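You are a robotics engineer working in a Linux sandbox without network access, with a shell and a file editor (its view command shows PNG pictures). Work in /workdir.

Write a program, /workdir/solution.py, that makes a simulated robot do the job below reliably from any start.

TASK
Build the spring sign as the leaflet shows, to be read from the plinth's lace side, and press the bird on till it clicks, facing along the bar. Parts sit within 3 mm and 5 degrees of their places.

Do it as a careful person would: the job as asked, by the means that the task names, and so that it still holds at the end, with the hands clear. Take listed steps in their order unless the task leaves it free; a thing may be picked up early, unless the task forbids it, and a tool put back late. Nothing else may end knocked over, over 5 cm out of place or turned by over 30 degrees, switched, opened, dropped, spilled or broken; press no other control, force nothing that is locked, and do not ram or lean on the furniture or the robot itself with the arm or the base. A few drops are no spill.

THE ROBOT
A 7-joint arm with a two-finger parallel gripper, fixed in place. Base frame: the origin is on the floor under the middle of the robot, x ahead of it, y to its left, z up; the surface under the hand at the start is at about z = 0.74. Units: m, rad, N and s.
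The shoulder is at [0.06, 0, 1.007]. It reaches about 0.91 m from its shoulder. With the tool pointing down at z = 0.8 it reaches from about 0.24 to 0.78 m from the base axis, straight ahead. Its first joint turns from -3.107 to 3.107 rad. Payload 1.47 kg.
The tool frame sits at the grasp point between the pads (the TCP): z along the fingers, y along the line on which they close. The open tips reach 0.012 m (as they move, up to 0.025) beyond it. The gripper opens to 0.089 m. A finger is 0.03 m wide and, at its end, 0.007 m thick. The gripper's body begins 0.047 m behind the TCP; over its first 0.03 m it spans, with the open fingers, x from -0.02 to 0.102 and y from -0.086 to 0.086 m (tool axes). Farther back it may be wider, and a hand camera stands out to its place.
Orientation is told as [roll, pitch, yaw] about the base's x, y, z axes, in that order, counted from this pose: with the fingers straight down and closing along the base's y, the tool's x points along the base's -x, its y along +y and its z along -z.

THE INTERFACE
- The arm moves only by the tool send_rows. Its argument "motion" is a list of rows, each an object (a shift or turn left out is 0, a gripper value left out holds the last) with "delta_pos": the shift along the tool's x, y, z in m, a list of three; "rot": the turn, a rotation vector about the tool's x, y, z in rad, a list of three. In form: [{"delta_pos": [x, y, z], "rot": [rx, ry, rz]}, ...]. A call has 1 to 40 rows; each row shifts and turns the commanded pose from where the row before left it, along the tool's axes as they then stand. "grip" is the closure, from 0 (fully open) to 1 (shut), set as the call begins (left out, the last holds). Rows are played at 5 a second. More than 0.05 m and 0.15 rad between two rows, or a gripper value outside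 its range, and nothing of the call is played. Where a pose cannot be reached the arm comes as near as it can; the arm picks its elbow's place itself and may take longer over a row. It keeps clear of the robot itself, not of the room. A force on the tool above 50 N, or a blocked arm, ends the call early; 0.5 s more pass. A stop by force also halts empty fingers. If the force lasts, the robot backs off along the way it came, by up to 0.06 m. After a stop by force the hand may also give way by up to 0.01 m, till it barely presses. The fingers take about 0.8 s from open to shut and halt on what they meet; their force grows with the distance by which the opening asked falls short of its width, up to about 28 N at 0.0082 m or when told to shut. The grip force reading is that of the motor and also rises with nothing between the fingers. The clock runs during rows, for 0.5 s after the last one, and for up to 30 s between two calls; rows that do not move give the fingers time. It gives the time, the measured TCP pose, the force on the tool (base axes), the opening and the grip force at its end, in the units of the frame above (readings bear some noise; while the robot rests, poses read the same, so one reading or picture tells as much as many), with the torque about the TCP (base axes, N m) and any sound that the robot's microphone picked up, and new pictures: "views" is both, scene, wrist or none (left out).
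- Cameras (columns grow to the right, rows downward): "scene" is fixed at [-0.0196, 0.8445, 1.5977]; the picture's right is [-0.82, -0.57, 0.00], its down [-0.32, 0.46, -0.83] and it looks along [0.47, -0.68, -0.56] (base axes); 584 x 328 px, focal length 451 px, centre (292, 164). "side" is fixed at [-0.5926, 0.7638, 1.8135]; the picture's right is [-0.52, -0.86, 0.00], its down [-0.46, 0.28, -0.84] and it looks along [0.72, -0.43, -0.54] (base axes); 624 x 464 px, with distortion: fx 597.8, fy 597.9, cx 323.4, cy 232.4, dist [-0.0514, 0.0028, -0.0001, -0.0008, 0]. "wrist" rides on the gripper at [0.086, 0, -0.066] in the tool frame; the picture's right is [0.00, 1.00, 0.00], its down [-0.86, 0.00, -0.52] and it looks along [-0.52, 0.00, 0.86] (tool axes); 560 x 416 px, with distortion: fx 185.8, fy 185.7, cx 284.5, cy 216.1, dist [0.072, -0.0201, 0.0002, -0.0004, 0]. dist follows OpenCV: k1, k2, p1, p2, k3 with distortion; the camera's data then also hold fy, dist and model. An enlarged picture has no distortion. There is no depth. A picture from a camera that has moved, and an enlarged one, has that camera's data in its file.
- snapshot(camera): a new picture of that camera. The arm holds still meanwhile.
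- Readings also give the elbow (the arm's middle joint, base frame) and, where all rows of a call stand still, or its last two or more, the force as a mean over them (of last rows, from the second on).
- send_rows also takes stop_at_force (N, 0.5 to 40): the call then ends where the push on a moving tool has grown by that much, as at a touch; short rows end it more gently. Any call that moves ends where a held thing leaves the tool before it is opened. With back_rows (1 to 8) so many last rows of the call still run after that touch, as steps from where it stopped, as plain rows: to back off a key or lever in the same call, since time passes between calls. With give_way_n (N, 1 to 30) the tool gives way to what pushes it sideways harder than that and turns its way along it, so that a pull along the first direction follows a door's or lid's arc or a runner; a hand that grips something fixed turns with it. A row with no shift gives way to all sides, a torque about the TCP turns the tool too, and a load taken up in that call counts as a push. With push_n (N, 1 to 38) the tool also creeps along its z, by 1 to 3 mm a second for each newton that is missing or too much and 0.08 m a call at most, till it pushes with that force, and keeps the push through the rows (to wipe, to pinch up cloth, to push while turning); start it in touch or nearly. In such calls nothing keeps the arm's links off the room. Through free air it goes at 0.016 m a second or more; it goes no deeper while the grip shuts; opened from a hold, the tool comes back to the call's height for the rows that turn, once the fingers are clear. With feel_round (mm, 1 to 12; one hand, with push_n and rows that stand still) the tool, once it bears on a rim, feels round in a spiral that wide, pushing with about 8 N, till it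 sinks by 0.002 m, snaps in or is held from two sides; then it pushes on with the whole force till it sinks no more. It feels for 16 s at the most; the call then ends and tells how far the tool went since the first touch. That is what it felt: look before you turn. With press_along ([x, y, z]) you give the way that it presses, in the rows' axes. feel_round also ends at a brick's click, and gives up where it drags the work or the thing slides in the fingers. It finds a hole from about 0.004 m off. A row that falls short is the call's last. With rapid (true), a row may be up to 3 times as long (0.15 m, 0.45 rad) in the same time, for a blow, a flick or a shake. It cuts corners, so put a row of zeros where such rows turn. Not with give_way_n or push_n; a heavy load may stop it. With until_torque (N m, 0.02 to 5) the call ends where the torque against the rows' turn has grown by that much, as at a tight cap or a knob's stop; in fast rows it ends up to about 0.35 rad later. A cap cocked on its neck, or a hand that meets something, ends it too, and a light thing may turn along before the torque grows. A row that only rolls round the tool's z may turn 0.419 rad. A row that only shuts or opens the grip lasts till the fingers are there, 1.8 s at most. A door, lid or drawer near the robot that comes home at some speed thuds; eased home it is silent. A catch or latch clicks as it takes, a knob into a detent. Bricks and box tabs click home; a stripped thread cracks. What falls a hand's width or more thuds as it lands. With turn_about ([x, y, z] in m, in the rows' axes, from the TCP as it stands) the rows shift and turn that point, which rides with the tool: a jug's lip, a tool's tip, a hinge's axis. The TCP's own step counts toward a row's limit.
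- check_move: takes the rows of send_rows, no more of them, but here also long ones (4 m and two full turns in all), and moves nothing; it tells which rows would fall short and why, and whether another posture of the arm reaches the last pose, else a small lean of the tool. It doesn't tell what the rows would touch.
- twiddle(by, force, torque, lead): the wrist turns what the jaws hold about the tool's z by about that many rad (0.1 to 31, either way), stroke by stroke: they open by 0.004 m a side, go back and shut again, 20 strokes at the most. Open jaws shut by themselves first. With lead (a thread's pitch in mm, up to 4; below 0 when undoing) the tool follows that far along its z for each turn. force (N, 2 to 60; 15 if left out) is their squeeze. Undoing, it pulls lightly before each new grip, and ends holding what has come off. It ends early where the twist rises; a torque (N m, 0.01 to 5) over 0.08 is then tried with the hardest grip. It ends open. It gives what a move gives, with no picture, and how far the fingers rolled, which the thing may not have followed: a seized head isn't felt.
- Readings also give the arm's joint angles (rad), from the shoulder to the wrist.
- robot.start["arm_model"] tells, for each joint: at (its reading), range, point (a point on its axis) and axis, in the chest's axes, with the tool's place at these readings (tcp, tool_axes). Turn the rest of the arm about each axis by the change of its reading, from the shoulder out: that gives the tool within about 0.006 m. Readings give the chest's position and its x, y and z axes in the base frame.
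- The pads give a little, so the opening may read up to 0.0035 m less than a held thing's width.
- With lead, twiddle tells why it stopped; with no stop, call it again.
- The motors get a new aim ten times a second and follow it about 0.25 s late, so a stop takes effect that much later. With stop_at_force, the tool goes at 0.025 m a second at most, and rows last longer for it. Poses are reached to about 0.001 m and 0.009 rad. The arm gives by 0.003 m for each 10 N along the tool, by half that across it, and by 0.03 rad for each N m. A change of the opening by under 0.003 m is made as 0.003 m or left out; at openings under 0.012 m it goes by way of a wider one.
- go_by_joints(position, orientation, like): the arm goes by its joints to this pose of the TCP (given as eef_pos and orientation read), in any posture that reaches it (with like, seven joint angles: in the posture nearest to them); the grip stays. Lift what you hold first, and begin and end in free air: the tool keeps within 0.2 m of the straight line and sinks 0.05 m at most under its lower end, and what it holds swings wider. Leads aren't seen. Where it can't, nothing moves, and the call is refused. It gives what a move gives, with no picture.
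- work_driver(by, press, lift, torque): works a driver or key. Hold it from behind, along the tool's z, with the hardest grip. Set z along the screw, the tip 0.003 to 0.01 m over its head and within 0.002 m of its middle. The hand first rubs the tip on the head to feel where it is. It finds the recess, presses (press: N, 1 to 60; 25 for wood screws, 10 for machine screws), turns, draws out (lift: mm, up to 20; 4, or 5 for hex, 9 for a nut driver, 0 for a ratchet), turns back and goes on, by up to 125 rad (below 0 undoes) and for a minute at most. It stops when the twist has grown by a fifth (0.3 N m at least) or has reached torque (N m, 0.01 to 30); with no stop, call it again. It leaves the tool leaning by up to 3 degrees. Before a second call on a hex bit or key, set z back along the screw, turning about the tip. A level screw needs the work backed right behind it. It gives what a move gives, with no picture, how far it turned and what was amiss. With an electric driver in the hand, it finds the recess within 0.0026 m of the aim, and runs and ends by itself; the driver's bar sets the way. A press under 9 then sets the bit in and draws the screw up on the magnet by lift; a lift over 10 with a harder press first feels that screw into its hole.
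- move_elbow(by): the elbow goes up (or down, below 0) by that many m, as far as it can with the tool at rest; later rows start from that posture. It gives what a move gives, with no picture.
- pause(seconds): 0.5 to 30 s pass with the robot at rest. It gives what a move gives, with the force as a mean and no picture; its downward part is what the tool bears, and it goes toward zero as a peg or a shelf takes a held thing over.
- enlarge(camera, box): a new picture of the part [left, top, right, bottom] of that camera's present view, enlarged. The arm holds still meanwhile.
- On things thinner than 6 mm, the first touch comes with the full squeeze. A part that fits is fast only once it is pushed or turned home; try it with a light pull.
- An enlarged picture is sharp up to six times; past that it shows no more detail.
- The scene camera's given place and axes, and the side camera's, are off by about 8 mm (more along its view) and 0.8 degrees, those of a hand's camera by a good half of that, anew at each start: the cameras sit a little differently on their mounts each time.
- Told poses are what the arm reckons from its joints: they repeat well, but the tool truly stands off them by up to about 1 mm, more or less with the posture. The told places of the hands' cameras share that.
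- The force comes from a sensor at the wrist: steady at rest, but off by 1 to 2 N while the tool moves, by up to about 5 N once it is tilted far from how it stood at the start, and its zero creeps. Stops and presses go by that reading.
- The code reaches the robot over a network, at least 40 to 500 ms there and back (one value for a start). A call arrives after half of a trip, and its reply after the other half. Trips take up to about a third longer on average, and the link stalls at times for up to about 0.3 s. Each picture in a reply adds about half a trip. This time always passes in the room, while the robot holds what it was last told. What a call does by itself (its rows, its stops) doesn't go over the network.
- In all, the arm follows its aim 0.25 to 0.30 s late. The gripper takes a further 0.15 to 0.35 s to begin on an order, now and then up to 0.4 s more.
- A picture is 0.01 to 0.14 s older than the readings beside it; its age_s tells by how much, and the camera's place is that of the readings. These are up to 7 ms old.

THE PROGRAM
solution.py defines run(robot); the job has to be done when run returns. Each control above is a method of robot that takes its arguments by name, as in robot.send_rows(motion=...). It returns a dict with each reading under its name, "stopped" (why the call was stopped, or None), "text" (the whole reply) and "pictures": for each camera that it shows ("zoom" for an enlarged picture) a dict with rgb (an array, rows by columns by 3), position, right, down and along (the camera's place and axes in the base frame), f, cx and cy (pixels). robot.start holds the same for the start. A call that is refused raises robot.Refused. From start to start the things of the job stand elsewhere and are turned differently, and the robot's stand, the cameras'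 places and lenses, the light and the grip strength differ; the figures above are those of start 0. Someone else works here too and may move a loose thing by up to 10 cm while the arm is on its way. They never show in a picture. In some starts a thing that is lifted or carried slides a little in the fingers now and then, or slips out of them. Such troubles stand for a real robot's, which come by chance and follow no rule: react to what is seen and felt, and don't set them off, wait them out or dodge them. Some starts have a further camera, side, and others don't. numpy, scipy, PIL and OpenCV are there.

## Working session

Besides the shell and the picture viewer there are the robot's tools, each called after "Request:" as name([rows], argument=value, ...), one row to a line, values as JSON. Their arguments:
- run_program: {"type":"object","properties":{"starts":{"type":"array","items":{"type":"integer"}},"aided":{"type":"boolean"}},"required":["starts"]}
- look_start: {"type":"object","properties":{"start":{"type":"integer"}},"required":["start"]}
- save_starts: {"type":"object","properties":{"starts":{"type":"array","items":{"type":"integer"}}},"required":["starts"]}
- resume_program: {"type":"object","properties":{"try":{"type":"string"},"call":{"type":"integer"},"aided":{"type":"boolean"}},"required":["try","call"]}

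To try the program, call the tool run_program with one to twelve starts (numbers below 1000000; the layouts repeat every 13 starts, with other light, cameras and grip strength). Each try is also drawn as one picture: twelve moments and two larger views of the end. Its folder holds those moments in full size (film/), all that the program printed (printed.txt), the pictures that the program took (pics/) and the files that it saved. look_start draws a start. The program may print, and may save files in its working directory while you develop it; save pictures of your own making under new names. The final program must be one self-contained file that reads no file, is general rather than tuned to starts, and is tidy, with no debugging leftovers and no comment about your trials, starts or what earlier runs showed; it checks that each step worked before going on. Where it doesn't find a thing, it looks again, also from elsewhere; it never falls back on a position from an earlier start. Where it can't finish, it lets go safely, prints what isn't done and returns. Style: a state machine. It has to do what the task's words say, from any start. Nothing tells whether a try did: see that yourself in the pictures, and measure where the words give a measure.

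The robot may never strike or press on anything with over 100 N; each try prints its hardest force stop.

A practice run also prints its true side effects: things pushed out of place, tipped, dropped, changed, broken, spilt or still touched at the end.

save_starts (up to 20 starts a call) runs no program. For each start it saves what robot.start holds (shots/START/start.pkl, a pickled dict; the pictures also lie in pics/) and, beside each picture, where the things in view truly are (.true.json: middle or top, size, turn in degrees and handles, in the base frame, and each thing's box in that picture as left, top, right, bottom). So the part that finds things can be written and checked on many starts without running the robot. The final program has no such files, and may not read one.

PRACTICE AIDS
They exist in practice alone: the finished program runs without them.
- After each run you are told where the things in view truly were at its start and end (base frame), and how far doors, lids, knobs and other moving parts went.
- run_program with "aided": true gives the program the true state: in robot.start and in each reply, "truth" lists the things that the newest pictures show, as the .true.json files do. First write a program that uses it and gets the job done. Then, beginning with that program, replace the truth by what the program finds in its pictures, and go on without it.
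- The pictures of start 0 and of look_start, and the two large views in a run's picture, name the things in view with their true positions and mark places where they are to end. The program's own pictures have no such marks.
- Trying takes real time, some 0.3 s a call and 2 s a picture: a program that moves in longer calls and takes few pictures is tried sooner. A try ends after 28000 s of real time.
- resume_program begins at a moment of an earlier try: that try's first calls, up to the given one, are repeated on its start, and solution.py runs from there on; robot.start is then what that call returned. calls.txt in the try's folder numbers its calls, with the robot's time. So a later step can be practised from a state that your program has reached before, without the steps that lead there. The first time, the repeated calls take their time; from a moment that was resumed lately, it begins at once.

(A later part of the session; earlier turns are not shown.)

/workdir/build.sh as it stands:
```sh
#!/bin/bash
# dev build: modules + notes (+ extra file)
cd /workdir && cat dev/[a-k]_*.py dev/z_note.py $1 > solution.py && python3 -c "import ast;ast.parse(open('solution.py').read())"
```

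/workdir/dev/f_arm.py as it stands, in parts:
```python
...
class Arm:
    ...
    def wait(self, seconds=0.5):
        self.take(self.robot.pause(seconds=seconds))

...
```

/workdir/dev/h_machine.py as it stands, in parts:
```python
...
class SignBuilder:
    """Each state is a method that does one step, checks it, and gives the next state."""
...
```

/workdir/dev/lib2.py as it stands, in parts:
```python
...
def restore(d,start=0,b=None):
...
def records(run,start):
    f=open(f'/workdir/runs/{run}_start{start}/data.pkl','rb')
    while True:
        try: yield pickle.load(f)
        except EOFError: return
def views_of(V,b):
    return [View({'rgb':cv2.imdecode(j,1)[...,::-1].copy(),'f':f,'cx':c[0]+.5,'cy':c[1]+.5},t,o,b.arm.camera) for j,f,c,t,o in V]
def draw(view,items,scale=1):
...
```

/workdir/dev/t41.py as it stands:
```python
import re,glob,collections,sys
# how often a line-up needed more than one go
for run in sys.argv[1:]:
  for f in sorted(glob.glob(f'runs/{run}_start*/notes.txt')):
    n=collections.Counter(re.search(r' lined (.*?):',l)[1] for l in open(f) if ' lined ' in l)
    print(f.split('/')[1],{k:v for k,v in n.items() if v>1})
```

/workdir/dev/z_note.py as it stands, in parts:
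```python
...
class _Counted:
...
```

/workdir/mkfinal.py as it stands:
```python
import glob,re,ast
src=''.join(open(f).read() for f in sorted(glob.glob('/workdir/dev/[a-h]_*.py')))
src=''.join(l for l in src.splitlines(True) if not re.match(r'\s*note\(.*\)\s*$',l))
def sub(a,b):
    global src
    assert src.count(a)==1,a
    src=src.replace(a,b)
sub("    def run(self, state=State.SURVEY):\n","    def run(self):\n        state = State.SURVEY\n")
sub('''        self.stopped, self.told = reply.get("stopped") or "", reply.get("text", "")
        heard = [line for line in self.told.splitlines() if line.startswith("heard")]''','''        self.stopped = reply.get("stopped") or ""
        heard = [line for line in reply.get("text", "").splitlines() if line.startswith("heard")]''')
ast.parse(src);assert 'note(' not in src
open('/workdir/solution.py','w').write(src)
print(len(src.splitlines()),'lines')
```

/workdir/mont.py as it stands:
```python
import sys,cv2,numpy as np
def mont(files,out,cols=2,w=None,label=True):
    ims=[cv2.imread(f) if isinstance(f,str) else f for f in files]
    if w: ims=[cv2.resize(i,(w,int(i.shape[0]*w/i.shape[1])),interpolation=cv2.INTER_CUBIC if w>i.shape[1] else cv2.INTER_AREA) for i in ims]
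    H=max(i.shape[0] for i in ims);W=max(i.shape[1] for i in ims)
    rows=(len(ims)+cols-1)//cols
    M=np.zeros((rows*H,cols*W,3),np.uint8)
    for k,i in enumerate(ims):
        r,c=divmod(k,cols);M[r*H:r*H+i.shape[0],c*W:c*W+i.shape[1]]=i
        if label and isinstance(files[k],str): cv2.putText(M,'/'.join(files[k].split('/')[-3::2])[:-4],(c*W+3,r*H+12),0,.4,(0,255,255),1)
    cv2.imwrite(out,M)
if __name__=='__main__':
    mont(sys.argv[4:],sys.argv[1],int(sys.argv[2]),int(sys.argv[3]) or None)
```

Request:
run_program(starts=[64,65,66,67,68,69])

```text
start 64: the program ran to its end; ended at 843 s after 512 calls; force stops 0; side effects: none; picture: runs/034_start64/film.png
truly, at the start (base frame, m): pink letter middle [0.516, -0.262, 0.782], turned -110.0 degrees; yellow letter middle [0.654, 0.429, 0.782], turned 43.0 degrees; teal letter middle [0.599, -0.376, 0.782], turned 53.0 degrees; wooden tulip middle [0.468, 0.159, 0.783], turned -81.0 degrees; purple letter middle [0.587, -0.197, 0.782], turned 75.0 degrees; blue letter middle [0.426, 0.365, 0.782], turned -175.0 degrees; sign post middle [0.57, 0.348, 0.806], turned -67.0 degrees; sign post middle [0.589, 0.302, 0.806], turned -67.0 degrees; hello bar middle [0.694, 0.019, 0.762], turned -77.0 degrees; wooden bird middle [0.746, -0.341, 0.749], turned 20.0 degrees; post holder middle [0.579, 0.325, 0.752], turned -67.0 degrees; sign plinth middle [0.637, 0.005, 0.756], turned -79.0 degrees
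truly, at the end (base frame, m): pink letter middle [0.615, 0.122, 0.798], turned -79.0 degrees; yellow letter middle [0.623, 0.075, 0.798], turned -79.0 degrees; teal letter middle [0.632, 0.028, 0.798], turned -79.0 degrees; wooden tulip middle [0.642, -0.018, 0.799], turned -79.0 degrees; purple letter middle [0.651, -0.066, 0.798], turned -79.0 degrees; blue letter middle [0.66, -0.113, 0.798], turned -80.0 degrees; sign post middle [0.667, -0.15, 0.816], turned 97.0 degrees; sign post middle [0.607, 0.159, 0.816], turned 101.0 degrees; hello bar middle [0.638, 0.004, 0.884], turned 101.0 degrees; wooden bird middle [0.638, 0.005, 0.92], turned -79.0 degrees; sign plinth middle [0.637, 0.005, 0.756], turned -79.0 degrees
Trouble while trying to bring the part over where it is to go: injected
Trouble while trying to take the part and lift it: injected
The sign is built.

start 65: the program ran to its end; ended at 811 s after 438 calls; force stops 0; side effects: none; picture: runs/034_start65/film.png
truly, at the start (base frame, m): pink letter middle [0.819, -0.216, 0.782], turned 98.0 degrees; yellow letter middle [0.482, 0.239, 0.782], turned 58.0 degrees; teal letter middle [0.64, -0.251, 0.782], turned -117.0 degrees; wooden tulip middle [0.376, 0.057, 0.783], turned -104.0 degrees; purple letter middle [0.603, -0.372, 0.782], turned -102.0 degrees; blue letter middle [0.553, 0.27, 0.782], turned 149.0 degrees; sign post middle [0.647, 0.361, 0.806], turned -83.0 degrees; sign post middle [0.653, 0.312, 0.806], turned -83.0 degrees; hello bar middle [0.707, 0.036, 0.762], turned -83.0 degrees; wooden bird middle [0.748, -0.291, 0.749], turned -129.0 degrees; sign plinth middle [0.637, 0.005, 0.756], turned -79.0 degrees
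truly, at the end (base frame, m): pink letter middle [0.614, 0.122, 0.798], turned -79.0 degrees; yellow letter middle [0.623, 0.075, 0.798], turned -79.0 degrees; teal letter middle [0.633, 0.028, 0.798], turned -79.0 degrees; wooden tulip middle [0.642, -0.018, 0.799], turned 101.0 degrees; purple letter middle [0.651, -0.066, 0.798], turned -79.0 degrees; blue letter middle [0.66, -0.113, 0.798], turned -79.0 degrees; sign post middle [0.668, -0.15, 0.816], turned 146.0 degrees; sign post middle [0.607, 0.159, 0.816], turned -76.0 degrees; hello bar middle [0.638, 0.004, 0.884], turned -79.0 degrees; wooden bird middle [0.638, 0.005, 0.92], turned -79.0 degrees; sign plinth middle [0.637, 0.005, 0.756], turned -79.0 degrees
Trouble while trying to take the part and lift it: injected
The sign is built.

start 66: the program ran to its end; ended at 1405 s after 779 calls; force stops 0; side effects: none; picture: runs/034_start66/film.png
truly, at the start (base frame, m): pink letter middle [0.506, -0.208, 0.782], turned -110.0 degrees; yellow letter middle [0.424, 0.042, 0.782], turned -44.0 degrees; teal letter middle [0.608, -0.35, 0.782], turned 102.0 degrees; wooden tulip middle [0.568, 0.366, 0.783], turned 129.0 degrees; purple letter middle [0.721, -0.316, 0.782], turned -111.0 degrees; blue letter middle [0.551, 0.139, 0.782], turned 9.0 degrees; sign post middle [0.523, 0.265, 0.806], turned -96.0 degrees; sign post middle [0.518, 0.216, 0.806], turned -96.0 degrees; hello bar middle [0.747, -0.071, 0.762], turned -85.0 degrees; wooden bird middle [0.529, -0.416, 0.749], turned 50.0 degrees; sign plinth middle [0.637, -0.066, 0.756], turned -79.0 degrees
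truly, at the end (base frame, m): pink letter middle [0.615, 0.052, 0.798], turned -79.0 degrees; yellow letter middle [0.624, 0.004, 0.798], turned -79.0 degrees; teal letter middle [0.633, -0.043, 0.798], turned -79.0 degrees; wooden tulip middle [0.642, -0.09, 0.799], turned -79.0 degrees; purple letter middle [0.651, -0.137, 0.798], turned -79.0 degrees; blue letter middle [0.66, -0.184, 0.798], turned -79.0 degrees; sign post middle [0.667, -0.22, 0.816], turned 92.0 degrees; sign post middle [0.607, 0.088, 0.816], turned -174.0 degrees; hello bar middle [0.636, -0.066, 0.884], turned 101.0 degrees; wooden bird middle [0.636, -0.065, 0.92], turned -79.0 degrees; sign plinth middle [0.637, -0.066, 0.756], turned -79.0 degrees; post holder middle [0.521, 0.241, 0.752], turned -96.0 degrees
Trouble while trying to take the part and lift it: injected
Trouble while trying to take the part and lift it: injected
Trouble while trying to bring the part over where it is to go: injected
Trouble while trying to bring the part over where it is to go: injected
Trouble while trying to bring the part over where it is to go: injected
Trouble while trying to bring the part over where it is to go: injected
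Trouble while trying to bring the part over where it is to go: injected
The sign is built.

start 67: the program ran to its end; ended at 1194 s after 557 calls; force stops 0; side effects: none; picture: runs/034_start67/film.png
truly, at the start (base frame, m): pink letter middle [0.657, -0.207, 0.782], turned 3.0 degrees; yellow letter middle [0.558, 0.254, 0.782], turned -121.0 degrees; teal letter middle [0.543, -0.078, 0.782], turned 56.0 degrees; wooden tulip middle [0.495, 0.151, 0.783], turned 170.0 degrees; purple letter middle [0.809, -0.27, 0.782], turned -5.0 degrees; blue letter middle [0.451, 0.189, 0.782], turned 66.0 degrees; sign post middle [0.541, 0.377, 0.806], turned -44.0 degrees; sign post middle [0.577, 0.342, 0.806], turned -44.0 degrees; hello bar middle [0.73, 0.09, 0.762], turned -79.0 degrees; wooden bird middle [0.578, -0.155, 0.749], turned 67.0 degrees; post holder middle [0.559, 0.359, 0.752], turned -44.0 degrees; sign plinth middle [0.673, 0.04, 0.756], turned -79.0 degrees
truly, at the end (base frame, m): pink letter middle [0.65, 0.158, 0.798], turned -79.0 degrees; yellow letter middle [0.659, 0.11, 0.798], turned -79.0 degrees; teal letter middle [0.669, 0.063, 0.798], turned -79.0 degrees; wooden tulip middle [0.678, 0.016, 0.799], turned -79.0 degrees; purple letter middle [0.687, -0.031, 0.798], turned -80.0 degrees; blue letter middle [0.696, -0.078, 0.798], turned -79.0 degrees; sign post middle [0.643, 0.194, 0.816], turned -87.0 degrees; sign post middle [0.703, -0.114, 0.816], turned -80.0 degrees; hello bar middle [0.673, 0.04, 0.884], turned -79.0 degrees; wooden bird middle [0.673, 0.04, 0.92], turned -79.0 degrees; sign plinth middle [0.673, 0.04, 0.756], turned -79.0 degrees
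Trouble while trying to bring the part over where it is to go: injected
Trouble while trying to take the part and lift it: injected
Trouble while trying to take the part and lift it: injected
The sign is built.

start 68: the program ran to its end; ended at 856 s after 496 calls; force stops 0; side effects: none; picture: runs/034_start68/film.png
truly, at the start (base frame, m): pink letter middle [0.58, -0.269, 0.782], turned 137.0 degrees; yellow letter middle [0.502, 0.19, 0.782], turned 10.0 degrees; teal letter middle [0.721, -0.254, 0.782], turned 50.0 degrees; wooden tulip middle [0.642, 0.306, 0.783], turned -149.0 degrees; purple letter middle [0.636, -0.334, 0.782], turned -55.0 degrees; blue letter middle [0.466, 0.137, 0.782], turned 150.0 degrees; sign post middle [0.688, 0.361, 0.806], turned -52.0 degrees; sign post middle [0.719, 0.322, 0.806], turned -52.0 degrees; hello bar middle [0.755, 0.028, 0.762], turned -79.0 degrees; wooden bird middle [0.446, -0.183, 0.749], turned -165.0 degrees; sign plinth middle [0.637, 0.005, 0.756], turned -79.0 degrees; post holder middle [0.704, 0.342, 0.752], turned -52.0 degrees
truly, at the end (base frame, m): pink letter middle [0.614, 0.122, 0.798], turned -79.0 degrees; yellow letter middle [0.623, 0.075, 0.798], turned -79.0 degrees; teal letter middle [0.633, 0.028, 0.798], turned -79.0 degrees; wooden tulip middle [0.642, -0.019, 0.799], turned 101.0 degrees; purple letter middle [0.651, -0.066, 0.798], turned -79.0 degrees; blue letter middle [0.66, -0.113, 0.798], turned -79.0 degrees; sign post middle [0.607, 0.159, 0.816], turned -155.0 degrees; sign post middle [0.667, -0.15, 0.816], turned 177.0 degrees; hello bar middle [0.636, 0.004, 0.884], turned 101.0 degrees; wooden bird middle [0.636, 0.005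, 0.92], turned -79.0 degrees; sign plinth middle [0.637, 0.005, 0.756], turned -79.0 degrees
Trouble while trying to take the part and lift it: injected
Trouble while trying to take the part and lift it: injected
Trouble while trying to bring the part over where it is to go: injected
The sign is built.

start 69: the program ran to its end; ended at 1016 s after 565 calls; force stops 0; side effects: none; picture: runs/034_start69/film.png
truly, at the start (base frame, m): pink letter middle [0.757, -0.272, 0.782], turned -124.0 degrees; yellow letter middle [0.473, 0.268, 0.782], turned 143.0 degrees; teal letter middle [0.55, -0.367, 0.782], turned 177.0 degrees; wooden tulip middle [0.446, 0.331, 0.783], turned 84.0 degrees; purple letter middle [0.607, -0.231, 0.782], turned 127.0 degrees; blue letter middle [0.485, 0.404, 0.782], turned 144.0 degrees; sign post middle [0.6, 0.382, 0.806], turned -114.0 degrees; sign post middle [0.58, 0.336, 0.806], turned -114.0 degrees; hello bar middle [0.701, 0.109, 0.762], turned -73.0 degrees; wooden bird middle [0.864, -0.159, 0.749], turned -78.0 degrees; sign plinth middle [0.637, 0.075, 0.756], turned -79.0 degrees
truly, at the end (base frame, m): pink letter middle [0.612, 0.191, 0.798], turned -79.0 degrees; yellow letter middle [0.621, 0.144, 0.798], turned -79.0 degrees; teal letter middle [0.63, 0.098, 0.798], turned -79.0 degrees; wooden tulip middle [0.639, 0.05, 0.799], turned -79.0 degrees; purple letter middle [0.649, 0.003, 0.798], turned -79.0 degrees; blue letter middle [0.658, -0.044, 0.798], turned -79.0 degrees; sign post middle [0.665, -0.08, 0.816], turned -79.0 degrees; sign post middle [0.604, 0.228, 0.816], turned 110.0 degrees; hello bar middle [0.635, 0.073, 0.884], turned 101.0 degrees; wooden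 bird middle [0.634, 0.074, 0.92], turned -79.0 degrees; sign plinth middle [0.635, 0.074, 0.756], turned -79.0 degrees
Trouble while trying to take the part and lift it: injected
Trouble while trying to take the part and lift it: injected
Trouble while trying to take the part and lift it: injected
Trouble while trying to take the part and lift it: injected
The sign is built.
```

```bash
cd /workdir && python3 mont.py v/a.jpg 2 780 $(ls runs/034_start64/d*ver_bird* | tail -1) $(ls runs/034_start65/d*ver_bird* | tail -1) && cat > dev/t42.py <<'E'
exec(open('dev/lib2.py').read())
fs=[]
for st in (64,65):
    last=[r for r in records('034',st) if r[0]=='inspect'][-1]
    b=restore(last[4],st);cv2.imwrite(f'v/e{st}.jpg',draw(views_of(last[2],b)[0],[]));fs.append(f'v/e{st}.jpg')
import os;os.system('python3 mont.py v/a.jpg 2 780 '+' '.join(fs))
E
python3 dev/t42.py; python3 dev/t41.py 034; grep -h trouble runs/034_start*/notes.txt | grep -v injected | cut -c1-160
```

```text
034_start64 {}
034_start65 {}
034_start66 {}
034_start67 {'bird': 2}
034_start68 {'bar': 2}
034_start69 {}
```

View /workdir/v/a.jpg

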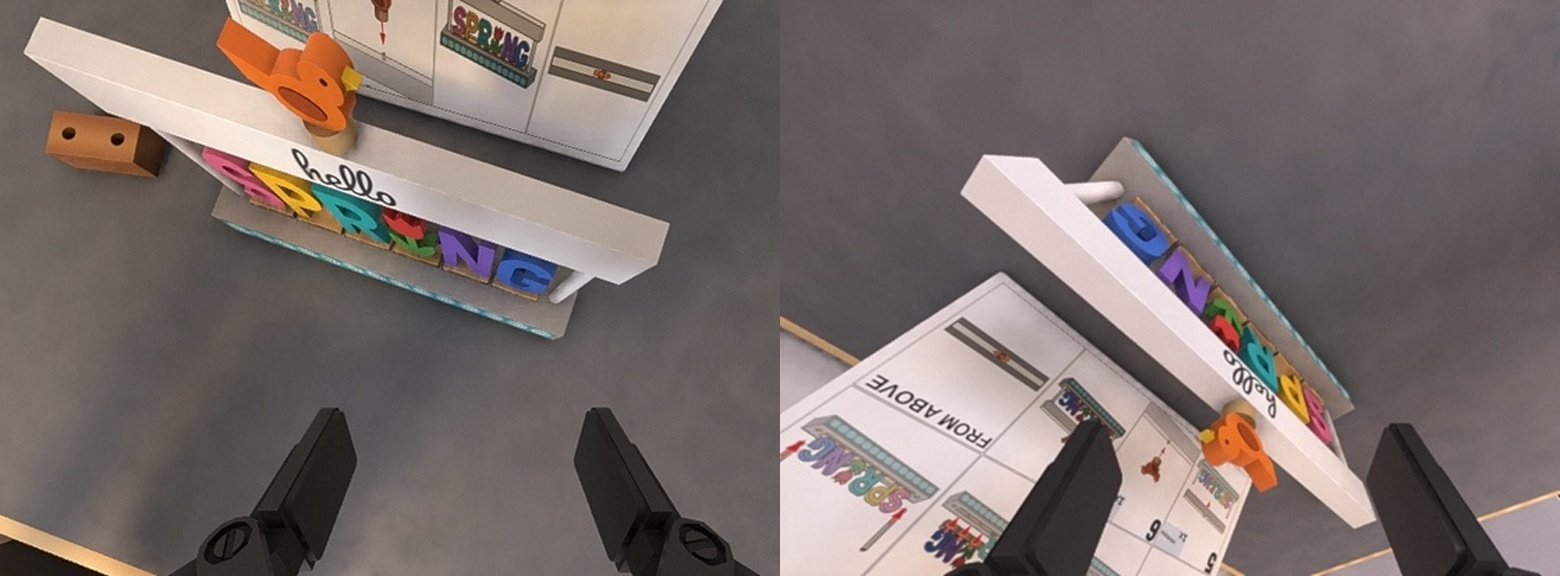

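```bash
cd /workdir && python3 mkfinal.py && cp solution.py final_v1.py && grep -n -i -E "open\(|pickle|truth|trial |inject|debug|start [0-9]|run [0-9]|print\(" solution.py | cut -c1-150; md5sum solution.py
```

```text
2225 lines
560:        trial = fit(shape, pose, views, doubt, **more)
656:                    trial = pose @ frame(thing.heart) @ nudge(sign * step * move) @ frame(-thing.heart)
816:        trial = fit_from(thing.shape, guesses, views, doubt, reaches=(1.5, 1.2, 0.8, 0.6), pivot=pad, others=others)
817:        return trial if trial[1] > best[1] + margin else best
1639:                print(f"Trouble while trying to {state.value}: {trouble}")
2221:        print("Not done: " + ", ".join(missing) + "." if missing else "The sign is built.")
51ee52e4ad26ff0acf61eb38381b1d41  solution.py
```

Request:
run_program(starts=[70,71,72,73,74,75,76,77,78,79,80,81])

```text
start 70: the program ran to its end; ended at 885 s after 360 calls; force stops 0; side effects: none; picture: runs/035_start70/film.png
truly, at the start (base frame, m): pink letter middle [0.553, -0.446, 0.782], turned -110.0 degrees; yellow letter middle [0.609, 0.403, 0.782], turned -80.0 degrees; teal letter middle [0.596, -0.363, 0.782], turned -23.0 degrees; wooden tulip middle [0.39, 0.064, 0.783], turned 149.0 degrees; purple letter middle [0.719, -0.25, 0.782], turned 101.0 degrees; blue letter middle [0.811, 0.329, 0.782], turned -153.0 degrees; sign post middle [0.66, 0.282, 0.806], turned -57.0 degrees; sign post middle [0.687, 0.24, 0.806], turned -57.0 degrees; hello bar middle [0.715, -0.007, 0.762], turned -87.0 degrees; wooden bird middle [0.418, -0.189, 0.749], turned -158.0 degrees; sign plinth middle [0.637, 0.005, 0.756], turned -79.0 degrees; post holder middle [0.673, 0.261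, 0.752], turned -57.0 degrees
truly, at the end (base frame, m): pink letter middle [0.614, 0.123, 0.798], turned -78.0 degrees; yellow letter middle [0.624, 0.075, 0.798], turned -79.0 degrees; teal letter middle [0.632, 0.028, 0.798], turned -79.0 degrees; wooden tulip middle [0.642, -0.019, 0.799], turned -79.0 degrees; purple letter middle [0.651, -0.066, 0.798], turned -79.0 degrees; blue letter middle [0.886, 0.365, 0.761], turned 26.0 degrees; sign post middle [0.66, 0.282, 0.806], turned -57.0 degrees; sign post middle [0.687, 0.24, 0.806], turned -57.0 degrees; hello bar middle [0.715, -0.007, 0.762], turned -87.0 degrees; wooden bird middle [0.418, -0.189, 0.749], turned -158.0 degrees; sign plinth middle [0.637, 0.005, 0.756], turned -79.0 degrees; post holder middle [0.673, 0.261, 0.752], turned -57.0 degrees
Trouble while trying to bring the part over where it is to go: stopped in row 4: the held thing left the tool
Trouble while trying to choose a neighbour to take out of the way: the G is out of the hand's reach
Trouble while trying to choose a neighbour to take out of the way: the G is out of the hand's reach
Trouble while trying to choose a neighbour to take out of the way: the G is out of the hand's reach
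Trouble while trying to choose a neighbour to take out of the way: the G is out of the hand's reach
Trouble while trying to choose a neighbour to take out of the way: the G is out of the hand's reach
Trouble while trying to choose a neighbour to take out of the way: the G is out of the hand's reach
Trouble while trying to choose a neighbour to take out of the way: the G is out of the hand's reach
Trouble while trying to choose a neighbour to take out of the way: the G is out of the hand's reach
Trouble while trying to choose a neighbour to take out of the way: the G is out of the hand's reach
Not done: G, left post, right post, bar, bird.

start 71: the program ran to its end; ended at 823 s after 425 calls; force stops 0; side effects: none; picture: runs/035_start71/film.png
truly, at the start (base frame, m): pink letter middle [0.803, -0.265, 0.782], turned -74.0 degrees; yellow letter middle [0.397, 0.264, 0.782], turned -98.0 degrees; teal letter middle [0.756, -0.169, 0.782], turned 152.0 degrees; wooden tulip middle [0.473, 0.181, 0.783], turned -97.0 degrees; purple letter middle [0.581, -0.308, 0.782], turned 117.0 degrees; blue letter middle [0.702, 0.274, 0.782], turned -140.0 degrees; sign post middle [0.622, 0.341, 0.806], turned -74.0 degrees; sign post middle [0.636, 0.293, 0.806], turned -74.0 degrees; hello bar middle [0.704, 0.066, 0.762], turned -65.0 degrees; wooden bird middle [0.512, -0.132, 0.749], turned 56.0 degrees; sign plinth middle [0.637, 0.005, 0.756], turned -79.0 degrees
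truly, at the end (base frame, m): pink letter middle [0.613, 0.122, 0.798], turned -79.0 degrees; yellow letter middle [0.622, 0.075, 0.798], turned -79.0 degrees; teal letter middle [0.631, 0.029, 0.798], turned -78.0 degrees; wooden tulip middle [0.64, -0.019, 0.799], turned -79.0 degrees; purple letter middle [0.65, -0.066, 0.798], turned -79.0 degrees; blue letter middle [0.659, -0.113, 0.798], turned -79.0 degrees; sign post middle [0.666, -0.149, 0.816], turned 102.0 degrees; sign post middle [0.605, 0.159, 0.816], turned 100.0 degrees; hello bar middle [0.635, 0.004, 0.884], turned -79.0 degrees; wooden bird middle [0.635, 0.005, 0.92], turned -79.0 degrees; sign plinth middle [0.636, 0.005, 0.756], turned -79.0 degrees
The sign is built.

start 72: the program ran to its end; ended at 843 s after 462 calls; force stops 0; side effects: none; picture: runs/035_start72/film.png
truly, at the start (base frame, m): pink letter middle [0.597, -0.405, 0.782], turned -148.0 degrees; yellow letter middle [0.42, 0.15, 0.782], turned -131.0 degrees; teal letter middle [0.523, -0.121, 0.782], turned -20.0 degrees; wooden tulip middle [0.487, 0.278, 0.783], turned 31.0 degrees; purple letter middle [0.669, -0.257, 0.782], turned 23.0 degrees; blue letter middle [0.745, 0.4, 0.782], turned -85.0 degrees; sign post middle [0.651, 0.35, 0.806], turned -42.0 degrees; sign post middle [0.688, 0.316, 0.806], turned -42.0 degrees; hello bar middle [0.699, -0.01, 0.762], turned -79.0 degrees; wooden bird middle [0.8, -0.219, 0.749], turned -40.0 degrees; sign plinth middle [0.637, 0.005, 0.756], turned -79.0 degrees; post holder middle [0.669, 0.333, 0.752], turned -42.0 degrees
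truly, at the end (base frame, m): pink letter middle [0.615, 0.122, 0.798], turned -79.0 degrees; yellow letter middle [0.624, 0.076, 0.798], turned -79.0 degrees; teal letter middle [0.633, 0.028, 0.798], turned -80.0 degrees; wooden tulip middle [0.642, -0.019, 0.799], turned -79.0 degrees; purple letter middle [0.651, -0.066, 0.798], turned -79.0 degrees; blue letter middle [0.66, -0.113, 0.798], turned -79.0 degrees; sign post middle [0.608, 0.159, 0.816], turned 71.0 degrees; sign post middle [0.668, -0.15, 0.816], turned -169.0 degrees; hello bar middle [0.638, 0.005, 0.884], turned -79.0 degrees; wooden bird middle [0.638, 0.005, 0.92], turned -79.0 degrees; sign plinth middle [0.637, 0.005, 0.756], turned -79.0 degrees
The sign is built.

start 73: the program ran to its end; ended at 946 s after 450 calls; force stops 0; side effects: none; picture: runs/035_start73/film.png
truly, at the start (base frame, m): pink letter middle [0.855, -0.228, 0.782], turned 65.0 degrees; yellow letter middle [0.812, 0.355, 0.782], turned 130.0 degrees; teal letter middle [0.533, -0.15, 0.782], turned -135.0 degrees; wooden tulip middle [0.421, -0.026, 0.783], turned 103.0 degrees; purple letter middle [0.478, -0.08, 0.782], turned -67.0 degrees; blue letter middle [0.478, 0.201, 0.782], turned 52.0 degrees; sign post middle [0.689, 0.293, 0.806], turned -82.0 degrees; sign post middle [0.696, 0.244, 0.806], turned -82.0 degrees; hello bar middle [0.752, -0.052, 0.762], turned -85.0 degrees; wooden bird middle [0.488, -0.22, 0.749], turned -176.0 degrees; sign plinth middle [0.637, 0.005, 0.756], turned -79.0 degrees; post holder middle [0.692, 0.268, 0.752], turned -82.0 degrees
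truly, at the end (base frame, m): pink letter middle [0.615, 0.123, 0.798], turned -79.0 degrees; yellow letter middle [0.623, 0.075, 0.798], turned -79.0 degrees; teal letter middle [0.633, 0.028, 0.798], turned -79.0 degrees; wooden tulip middle [0.642, -0.019, 0.799], turned 101.0 degrees; purple letter middle [0.651, -0.066, 0.798], turned -79.0 degrees; blue letter middle [0.661, -0.113, 0.798], turned -79.0 degrees; sign post middle [0.668, -0.15, 0.816], turned -170.0 degrees; sign post middle [0.608, 0.159, 0.816], turned 146.0 degrees; hello bar middle [0.638, 0.005, 0.884], turned 101.0 degrees; wooden bird middle [0.638, 0.005, 0.92], turned -79.0 degrees; sign plinth middle [0.637, 0.005, 0.756], turned -79.0 degrees
Trouble while trying to bring the part over where it is to go: stopped in row 5: the held thing left the tool
The sign is built.

start 74: the program ran to its end; ended at 793 s after 391 calls; force stops 0; side effects: none; picture: runs/035_start74/film.png
truly, at the start (base frame, m): pink letter middle [0.696, -0.269, 0.782], turned -128.0 degrees; yellow letter middle [0.451, 0.385, 0.782], turned 77.0 degrees; teal letter middle [0.58, -0.182, 0.782], turned 88.0 degrees; wooden tulip middle [0.353, 0.199, 0.783], turned 132.0 degrees; purple letter middle [0.626, -0.347, 0.782], turned -82.0 degrees; blue letter middle [0.568, 0.285, 0.782], turned -56.0 degrees; sign post middle [0.702, 0.262, 0.806], turned -89.0 degrees; sign post middle [0.702, 0.212, 0.806], turned -89.0 degrees; hello bar middle [0.716, -0.028, 0.762], turned -75.0 degrees; wooden bird middle [0.468, -0.321, 0.749], turned 66.0 degrees
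truly, at the end (base frame, m): pink letter middle [0.614, 0.122, 0.798], turned -79.0 degrees; yellow letter middle [0.624, 0.075, 0.798], turned -79.0 degrees; teal letter middle [0.633, 0.028, 0.798], turned -79.0 degrees; wooden tulip middle [0.642, -0.019, 0.799], turned -79.0 degrees; purple letter middle [0.651, -0.066, 0.798], turned -79.0 degrees; blue letter middle [0.661, -0.113, 0.798], turned -79.0 degrees; sign post middle [0.667, -0.149, 0.816], turned 156.0 degrees; sign post middle [0.607, 0.159, 0.816], turned 101.0 degrees; hello bar middle [0.638, 0.005, 0.884], turned 101.0 degrees; wooden bird middle [0.638, 0.005, 0.92], turned -79.0 degrees; sign plinth middle [0.637, 0.005, 0.756], turned -79.0 degrees; post holder middle [0.702, 0.237, 0.752], turned -89.0 degrees
The sign is built.

start 75: the program ran to its end; ended at 1068 s after 473 calls; force stops 0; side effects: none; picture: runs/035_start75/film.png
truly, at the start (base frame, m): pink letter middle [0.651, -0.282, 0.782], turned 79.0 degrees; yellow letter middle [0.599, 0.35, 0.782], turned -151.0 degrees; teal letter middle [0.661, -0.406, 0.782], turned 21.0 degrees; wooden tulip middle [0.445, 0.112, 0.783], turned 50.0 degrees; purple letter middle [0.45, -0.256, 0.782], turned -15.0 degrees; blue letter middle [0.543, 0.208, 0.782], turned -90.0 degrees; sign post middle [0.697, 0.304, 0.806], turned -78.0 degrees; sign post middle [0.707, 0.255, 0.806], turned -78.0 degrees; hello bar middle [0.755, 0.028, 0.762], turned -79.0 degrees; wooden bird middle [0.46, -0.098, 0.749], turned -96.0 degrees; post holder middle [0.702, 0.28, 0.752], turned -78.0 degrees; sign plinth middle [0.637, 0.005, 0.756], turned -79.0 degrees
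truly, at the end (base frame, m): pink letter middle [0.611, 0.122, 0.798], turned -79.0 degrees; yellow letter middle [0.62, 0.075, 0.798], turned -79.0 degrees; teal letter middle [0.63, 0.028, 0.798], turned -79.0 degrees; wooden tulip middle [0.639, -0.019, 0.799], turned 102.0 degrees; purple letter middle [0.649, -0.067, 0.798], turned -79.0 degrees; blue letter middle [0.658, -0.114, 0.798], turned -79.0 degrees; sign post middle [0.665, -0.15, 0.816], turned 146.0 degrees; sign post middle [0.603, 0.158, 0.816], turned -4.0 degrees; hello bar middle [0.634, 0.004, 0.884], turned 101.0 degrees; wooden bird middle [0.634, 0.004, 0.92], turned -78.0 degrees; sign plinth middle [0.634, 0.004, 0.756], turned -79.0 degrees
Trouble while trying to bring the part over where it is to go: stopped in row 8: the held thing left the tool
Trouble while trying to bring the part over where it is to go: stopped in row 12: the held thing left the tool
The sign is built.

start 76: the program ran to its end; ended at 900 s after 450 calls; force stops 0; side effects: none; picture: runs/035_start76/film.png
truly, at the start (base frame, m): pink letter middle [0.615, -0.313, 0.782], turned -73.0 degrees; yellow letter middle [0.469, 0.066, 0.782], turned -107.0 degrees; teal letter middle [0.576, -0.485, 0.782], turned -151.0 degrees; wooden tulip middle [0.481, 0.168, 0.783], turned -151.0 degrees; purple letter middle [0.465, -0.365, 0.782], turned 50.0 degrees; blue letter middle [0.605, 0.339, 0.782], turned 53.0 degrees; sign post middle [0.786, 0.243, 0.806], turned -44.0 degrees; sign post middle [0.822, 0.208, 0.806], turned -44.0 degrees; hello bar middle [0.715, -0.087, 0.762], turned -87.0 degrees; wooden bird middle [0.617, -0.421, 0.749], turned -51.0 degrees
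truly, at the end (base frame, m): pink letter middle [0.615, 0.052, 0.798], turned -79.0 degrees; yellow letter middle [0.624, 0.004, 0.798], turned -79.0 degrees; teal letter middle [0.633, -0.042, 0.798], turned -79.0 degrees; wooden tulip middle [0.642, -0.09, 0.799], turned -79.0 degrees; purple letter middle [0.651, -0.137, 0.798], turned -79.0 degrees; blue letter middle [0.66, -0.184, 0.798], turned -79.0 degrees; sign post middle [0.607, 0.088, 0.816], turned -126.0 degrees; sign post middle [0.667, -0.221, 0.816], turned -140.0 degrees; hello bar middle [0.637, -0.067, 0.884], turned 101.0 degrees; wooden bird middle [0.637, -0.067, 0.92], turned -79.0 degrees; sign plinth middle [0.637, -0.066, 0.756], turned -79.0 degrees
The sign is built.

start 77: the program ran to its end; ended at 780 s after 430 calls; force stops 0; side effects: none; picture: runs/035_start77/film.png
truly, at the start (base frame, m): pink letter middle [0.516, -0.262, 0.782], turned -110.0 degrees; yellow letter middle [0.654, 0.429, 0.782], turned 43.0 degrees; teal letter middle [0.599, -0.376, 0.782], turned 53.0 degrees; wooden tulip middle [0.468, 0.159, 0.783], turned -81.0 degrees; purple letter middle [0.587, -0.197, 0.782], turned 75.0 degrees; blue letter middle [0.426, 0.365, 0.782], turned -175.0 degrees; sign post middle [0.57, 0.348, 0.806], turned -67.0 degrees; sign post middle [0.589, 0.302, 0.806], turned -67.0 degrees; hello bar middle [0.694, 0.019, 0.762], turned -77.0 degrees; wooden bird middle [0.746, -0.341, 0.749], turned 20.0 degrees; post holder middle [0.579, 0.325, 0.752], turned -67.0 degrees
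truly, at the end (base frame, m): pink letter middle [0.613, 0.122, 0.798], turned -79.0 degrees; yellow letter middle [0.622, 0.075, 0.798], turned -79.0 degrees; teal letter middle [0.631, 0.028, 0.798], turned -79.0 degrees; wooden tulip middle [0.64, -0.019, 0.799], turned 101.0 degrees; purple letter middle [0.649, -0.066, 0.798], turned -79.0 degrees; blue letter middle [0.659, -0.113, 0.798], turned -79.0 degrees; sign post middle [0.665, -0.15, 0.816], turned 101.0 degrees; sign post middle [0.606, 0.159, 0.816], turned 101.0 degrees; hello bar middle [0.635, 0.005, 0.884], turned 101.0 degrees; wooden bird middle [0.635, 0.005, 0.92], turned -79.0 degrees; sign plinth middle [0.636, 0.005, 0.756], turned -79.0 degrees
The sign is built.

start 78: the program ran to its end; ended at 826 s after 437 calls; force stops 0; side effects: none; picture: runs/035_start78/film.png
truly, at the start (base frame, m): pink letter middle [0.819, -0.216, 0.782], turned 98.0 degrees; yellow letter middle [0.482, 0.239, 0.782], turned 58.0 degrees; teal letter middle [0.64, -0.251, 0.782], turned -117.0 degrees; wooden tulip middle [0.376, 0.057, 0.783], turned -104.0 degrees; purple letter middle [0.603, -0.372, 0.782], turned -102.0 degrees; blue letter middle [0.553, 0.27, 0.782], turned 149.0 degrees; sign post middle [0.647, 0.361, 0.806], turned -83.0 degrees; sign post middle [0.653, 0.312, 0.806], turned -83.0 degrees; hello bar middle [0.707, 0.036, 0.762], turned -83.0 degrees; wooden bird middle [0.748, -0.291, 0.749], turned -129.0 degrees; sign plinth middle [0.637, 0.005, 0.756], turned -79.0 degrees
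truly, at the end (base frame, m): pink letter middle [0.613, 0.122, 0.798], turned -79.0 degrees; yellow letter middle [0.623, 0.075, 0.798], turned -79.0 degrees; teal letter middle [0.632, 0.029, 0.798], turned -79.0 degrees; wooden tulip middle [0.641, -0.019, 0.799], turned -79.0 degrees; purple letter middle [0.65, -0.066, 0.798], turned -79.0 degrees; blue letter middle [0.66, -0.113, 0.798], turned -79.0 degrees; sign post middle [0.667, -0.15, 0.816], turned 131.0 degrees; sign post middle [0.606, 0.158, 0.816], turned 102.0 degrees; hello bar middle [0.636, 0.004, 0.884], turned -79.0 degrees; wooden bird middle [0.635, 0.004, 0.92], turned -79.0 degrees; sign plinth middle [0.636, 0.005, 0.756], turned -79.0 degrees
The sign is built.

start 79: the program ran to its end; ended at 730 s after 428 calls; force stops 0; side effects: none; picture: runs/035_start79/film.png
truly, at the start (base frame, m): pink letter middle [0.506, -0.208, 0.782], turned -110.0 degrees; yellow letter middle [0.424, 0.042, 0.782], turned -44.0 degrees; teal letter middle [0.608, -0.35, 0.782], turned 102.0 degrees; wooden tulip middle [0.568, 0.366, 0.783], turned 129.0 degrees; purple letter middle [0.721, -0.316, 0.782], turned -111.0 degrees; blue letter middle [0.551, 0.139, 0.782], turned 9.0 degrees; sign post middle [0.523, 0.265, 0.806], turned -96.0 degrees; sign post middle [0.518, 0.216, 0.806], turned -96.0 degrees; hello bar middle [0.747, -0.071, 0.762], turned -85.0 degrees; wooden bird middle [0.529, -0.416, 0.749], turned 50.0 degrees; post holder middle [0.521, 0.241, 0.752], turned -96.0 degrees; sign plinth middle [0.637, -0.066, 0.756], turned -79.0 degrees
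truly, at the end (base frame, m): pink letter middle [0.614, 0.052, 0.798], turned -79.0 degrees; yellow letter middle [0.623, 0.004, 0.798], turned -79.0 degrees; teal letter middle [0.632, -0.043, 0.798], turned -79.0 degrees; wooden tulip middle [0.641, -0.09, 0.799], turned 101.0 degrees; purple letter middle [0.651, -0.137, 0.798], turned -79.0 degrees; blue letter middle [0.66, -0.184, 0.798], turned -79.0 degrees; sign post middle [0.667, -0.22, 0.816], turned 101.0 degrees; sign post middle [0.606, 0.088, 0.816], turned 100.0 degrees; hello bar middle [0.637, -0.066, 0.884], turned 101.0 degrees; wooden bird middle [0.637, -0.066, 0.92], turned -78.0 degrees; sign plinth middle [0.637, -0.066, 0.756], turned -79.0 degrees; post holder middle [0.521, 0.241, 0.752], turned -96.0 degrees
The sign is built.

start 80: the program ran to its end; ended at 725 s after 428 calls; force stops 0; side effects: none; picture: runs/035_start80/film.png
truly, at the start (base frame, m): pink letter middle [0.657, -0.207, 0.782], turned 3.0 degrees; yellow letter middle [0.558, 0.254, 0.782], turned -121.0 degrees; teal letter middle [0.543, -0.078, 0.782], turned 56.0 degrees; wooden tulip middle [0.495, 0.151, 0.783], turned 170.0 degrees; purple letter middle [0.809, -0.27, 0.782], turned -5.0 degrees; blue letter middle [0.451, 0.189, 0.782], turned 66.0 degrees; sign post middle [0.541, 0.377, 0.806], turned -44.0 degrees; sign post middle [0.577, 0.342, 0.806], turned -44.0 degrees; hello bar middle [0.73, 0.09, 0.762], turned -79.0 degrees; wooden bird middle [0.578, -0.155, 0.749], turned 67.0 degrees
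truly, at the end (base frame, m): pink letter middle [0.649, 0.157, 0.798], turned -79.0 degrees; yellow letter middle [0.659, 0.11, 0.798], turned -79.0 degrees; teal letter middle [0.668, 0.064, 0.798], turned -79.0 degrees; wooden tulip middle [0.677, 0.016, 0.799], turned 101.0 degrees; purple letter middle [0.687, -0.03, 0.798], turned -79.0 degrees; blue letter middle [0.696, -0.078, 0.798], turned -79.0 degrees; sign post middle [0.643, 0.194, 0.816], turned 101.0 degrees; sign post middle [0.703, -0.114, 0.816], turned -80.0 degrees; hello bar middle [0.673, 0.04, 0.884], turned -79.0 degrees; wooden bird middle [0.673, 0.041, 0.92], turned -79.0 degrees; sign plinth middle [0.673, 0.04, 0.756], turned -79.0 degrees
The sign is built.

start 81: the program ran to its end; ended at 715 s after 384 calls; force stops 0; side effects: none; picture: runs/035_start81/film.png
truly, at the start (base frame, m): pink letter middle [0.58, -0.269, 0.782], turned 137.0 degrees; yellow letter middle [0.502, 0.19, 0.782], turned 10.0 degrees; teal letter middle [0.721, -0.254, 0.782], turned 50.0 degrees; wooden tulip middle [0.642, 0.306, 0.783], turned -149.0 degrees; purple letter middle [0.636, -0.334, 0.782], turned -55.0 degrees; blue letter middle [0.466, 0.137, 0.782], turned 150.0 degrees; sign post middle [0.688, 0.361, 0.806], turned -52.0 degrees; sign post middle [0.719, 0.322, 0.806], turned -52.0 degrees; hello bar middle [0.755, 0.028, 0.762], turned -79.0 degrees; wooden bird middle [0.446, -0.183, 0.749], turned -165.0 degrees; sign plinth middle [0.637, 0.005, 0.756], turned -79.0 degrees
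truly, at the end (base frame, m): pink letter middle [0.615, 0.122, 0.798], turned -79.0 degrees; yellow letter middle [0.624, 0.075, 0.798], turned -79.0 degrees; teal letter middle [0.633, 0.028, 0.798], turned -79.0 degrees; wooden tulip middle [0.642, -0.019, 0.799], turned -79.0 degrees; purple letter middle [0.651, -0.066, 0.798], turned -79.0 degrees; blue letter middle [0.66, -0.113, 0.798], turned -79.0 degrees; sign post middle [0.608, 0.159, 0.816], turned -139.0 degrees; sign post middle [0.667, -0.149, 0.816], turned 176.0 degrees; hello bar middle [0.638, 0.005, 0.884], turned 101.0 degrees; wooden bird middle [0.637, 0.006, 0.92], turned -79.0 degrees; sign plinth middle [0.637, 0.005, 0.756], turned -79.0 degrees
The sign is built.
```

View /workdir/runs/035_start70/film.png

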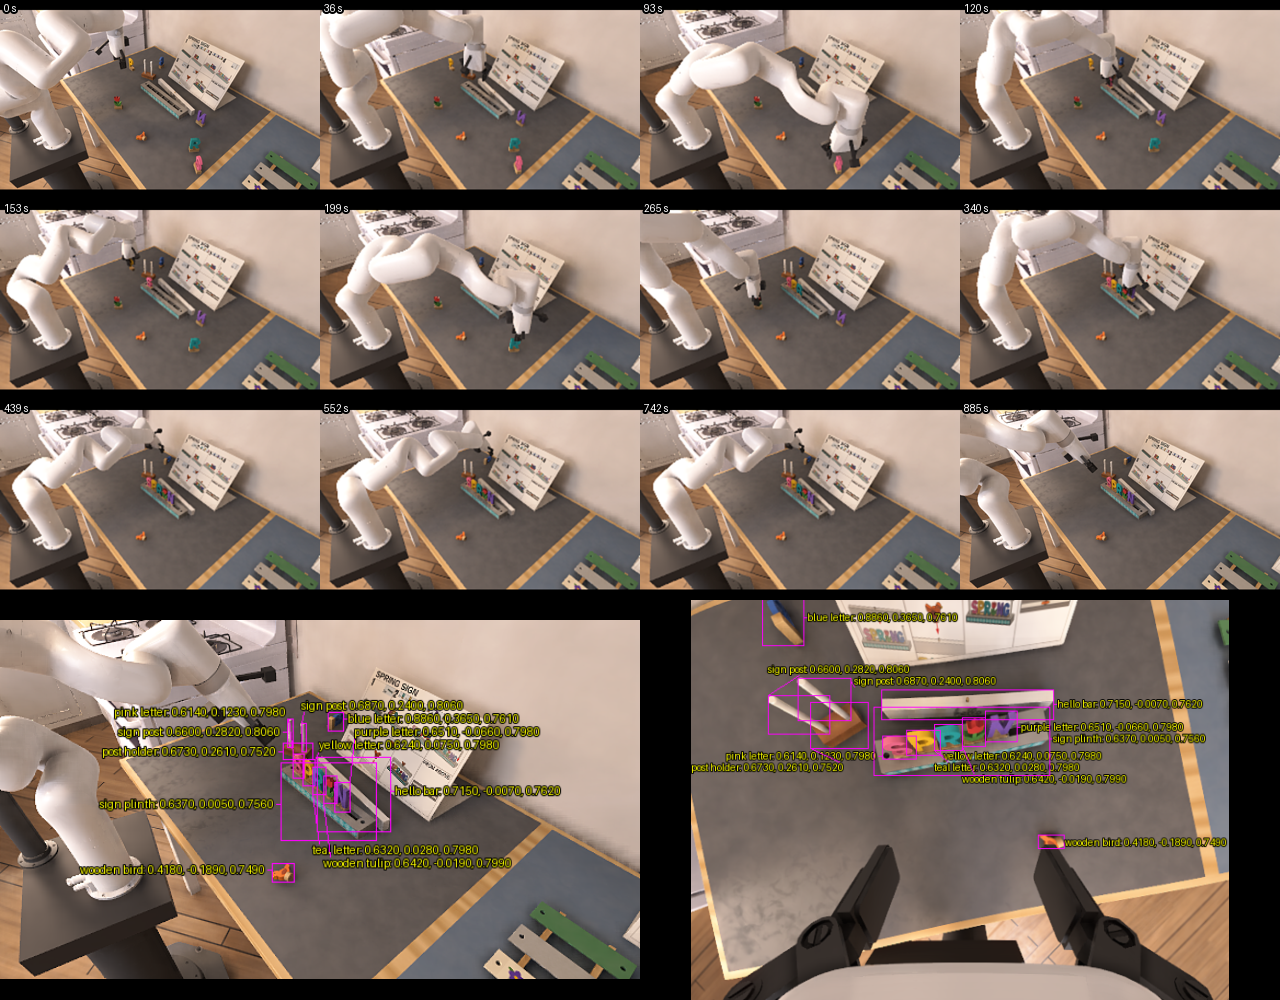

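```bash
cd /workdir && ls runs/035_start70 | head; grep -n -i "left the tool" runs/035_start70/calls.txt | cut -c1-200; wc -l runs/035_start70/calls.txt; sed -n '1,3p' runs/035_start70/calls.txt | cut -c1-200; cat mkresume.py
```

```text
calls.txt
film
film.png
pics
printed.txt
solution.py
360 runs/035_start70/calls.txt
1 9.0 s send_rows
2 9.4 s enlarge
3 12.0 s send_rows
"""mkresume.py RUN START CALL [state]: dev build that takes up the builder's state of that moment."""
import sys,pickle,base64,subprocess,zlib
run,start,call=sys.argv[1],sys.argv[2],int(sys.argv[3])
S=pickle.load(open(f'/workdir/runs/{run}_start{start}/states.pkl','rb'))
if call not in S: print([(k,v[0]) for k,v in S.items() if abs(k-call)<25]);sys.exit(1)
name,d=S[call];name=sys.argv[4] if len(sys.argv)>4 else name
extra=sys.argv[5] if len(sys.argv)>5 else ''
open('/workdir/dev/xr.py','w').write(f'''
def run(robot):
    import base64,zlib
    d=_pickle.loads(zlib.decompress(base64.b64decode({base64.b64encode(zlib.compress(pickle.dumps(d)))!r})))
    def init(s,robot):
        s.robot,s.clicks=robot,0;s.kinematics=Kinematics.__new__(Kinematics);s.kinematics.__dict__.update(d['kin'])
        s.camera=Camera.__new__(Camera);s.camera.__dict__.update(d['cam']);s.take(robot.pause(seconds=.5))
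    Arm.__init__=init
    _calls[0]={call}
    b=SignBuilder(_Counted(robot))
    for k in('level','calibrated','bar_has_room','overviews','sinkings','held','idle_force'): setattr(b,k,d[k])
    b.__dict__.update(d.get('all',{{}}))
    b.table=Table.__new__(Table);b.table.__dict__.update(d['table'])
    for t,(p,f,n) in zip(b.things,d['things']): t.pose,t.fitted=p,f
    b.part=None if d['part'] is None else b.things[d['part']]
    if d['move'] is not None:
        g=Grasp.__new__(Grasp);g.__dict__.update(d['move'][0]);b.move=Move(g,*d['move'][1:])
    {extra}
    b.run(State.{name})
''')
subprocess.run(['/workdir/build.sh','dev/xr.py']);print(name)
```

Request:
save_starts(starts=[70])

```text
shots/70: start.pkl, pics/000_scene.true.json, pics/000_wrist.true.json, pics/000_side.true.json
```

```bash
cd /workdir && cat > mkfresh.py <<'E'
"""mkfresh.py START: dev build that begins anew (from SURVEY) at a resumed moment of that start."""
import sys,pickle,base64,zlib,subprocess,numpy as np
s=pickle.load(open(f'/workdir/shots/{sys.argv[1]}/start.pkl','rb'))
w=dict(s['pictures']['wrist']);w['rgb']=np.zeros_like(w['rgb']);s=dict(s);s['pictures']={'wrist':w};s.pop('truth',None)
open('/workdir/dev/xr.py','w').write(f'''
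def run(robot):
    import base64,zlib
    r=_Counted(robot);r.start=_pickle.loads(zlib.decompress(base64.b64decode({base64.b64encode(zlib.compress(pickle.dumps(s)))!r})))
    b=SignBuilder(r);b.arm.wait()
    {sys.argv[2] if len(sys.argv)>2 else ""}
    b.run()
''')
subprocess.run(['/workdir/build.sh','dev/xr.py'])
E
sed -n '255,300p' runs/035_start70/calls.txt | tr '\n' ';'; ls runs/035_start70/pics | tail -3
```

```text
255 609.8 s enlarge;256 611.6 s send_rows;257 612.0 s enlarge;258 620.6 s pause;259 622.8 s send_rows;260 626.1 s send_rows;261 626.5 s enlarge;262 629.3 s send_rows;263 629.6 s enlarge;264 633.0 s send_rows;265 633.4 s enlarge;266 636.0 s send_rows;267 636.4 s enlarge;268 639.2 s send_rows;269 641.0 s move_elbow;270 641.4 s enlarge;271 650.7 s send_rows;272 651.0 s enlarge;273 653.5 s send_rows;274 653.8 s enlarge;275 659.7 s pause;276 663.0 s send_rows;277 666.6 s send_rows;278 667.0 s enlarge;279 669.7 s send_rows;280 670.0 s enlarge;281 673.5 s send_rows;282 673.8 s enlarge;283 676.5 s send_rows;284 676.9 s enlarge;285 679.7 s send_rows;286 681.0 s move_elbow;287 681.4 s enlarge;288 696.9 s send_rows;289 697.3 s enlarge;290 699.8 s send_rows;291 700.1 s enlarge;292 705.8 s pause;293 708.9 s send_rows;294 712.5 s send_rows;295 713.9 s move_elbow;296 714.2 s enlarge;297 716.9 s send_rows;298 717.2 s enlarge;299 720.6 s send_rows;300 720.9 s enlarge;401_zoom.png
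404_zoom.json
404_zoom.png
```

```bash
cd /workdir && python3 mkfresh.py 70 "globals()['PATIENCE']=3" && tail -5 solution.py | cut -c1-100
```

```text
    import base64,zlib
    r=_Counted(robot);r.start=_pickle.loads(zlib.decompress(base64.b64decode(b'eJzt03twXFUZAPA8aRsqx
    b=SignBuilder(r);b.arm.wait()
    globals()['PATIENCE']=3
    b.run()
```

Request:
resume_program(try="035_start70", call=360)

```text
start 70: the program ran to its end; ended at 966 s after 42 calls; force stops 0; side effects: none; picture: runs/037_start70/film.png
truly, at the start (base frame, m): pink letter middle [0.553, -0.446, 0.782], turned -110.0 degrees; yellow letter middle [0.609, 0.403, 0.782], turned -80.0 degrees; teal letter middle [0.596, -0.363, 0.782], turned -23.0 degrees; wooden tulip middle [0.39, 0.064, 0.783], turned 149.0 degrees; purple letter middle [0.719, -0.25, 0.782], turned 101.0 degrees; blue letter middle [0.811, 0.329, 0.782], turned -153.0 degrees; sign post middle [0.66, 0.282, 0.806], turned -57.0 degrees; sign post middle [0.687, 0.24, 0.806], turned -57.0 degrees; hello bar middle [0.715, -0.007, 0.762], turned -87.0 degrees; wooden bird middle [0.418, -0.189, 0.749], turned -158.0 degrees; sign plinth middle [0.637, 0.005, 0.756], turned -79.0 degrees; post holder middle [0.673, 0.261, 0.752], turned -57.0 degrees
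truly, at the end (base frame, m): pink letter middle [0.614, 0.123, 0.798], turned -78.0 degrees; yellow letter middle [0.624, 0.075, 0.798], turned -79.0 degrees; teal letter middle [0.632, 0.028, 0.798], turned -79.0 degrees; wooden tulip middle [0.642, -0.019, 0.799], turned -79.0 degrees; purple letter middle [0.651, -0.066, 0.798], turned -79.0 degrees; blue letter middle [0.886, 0.365, 0.761], turned 26.0 degrees; sign post middle [0.66, 0.282, 0.806], turned -57.0 degrees; sign post middle [0.687, 0.24, 0.806], turned -57.0 degrees; hello bar middle [0.715, -0.007, 0.762], turned -87.0 degrees; wooden bird middle [0.418, -0.189, 0.749], turned -158.0 degrees; sign plinth middle [0.637, 0.005, 0.756], turned -79.0 degrees; post holder middle [0.673, 0.261, 0.752], turned -57.0 degrees
Trouble while trying to find the plinth and the table: the plinth doesn't show
Trouble while trying to find the plinth and the table: the plinth doesn't show
Trouble while trying to find the plinth and the table: the plinth doesn't show
Not done: S, P, R, tulip, N, G, left post, right post, bar, bird.
```

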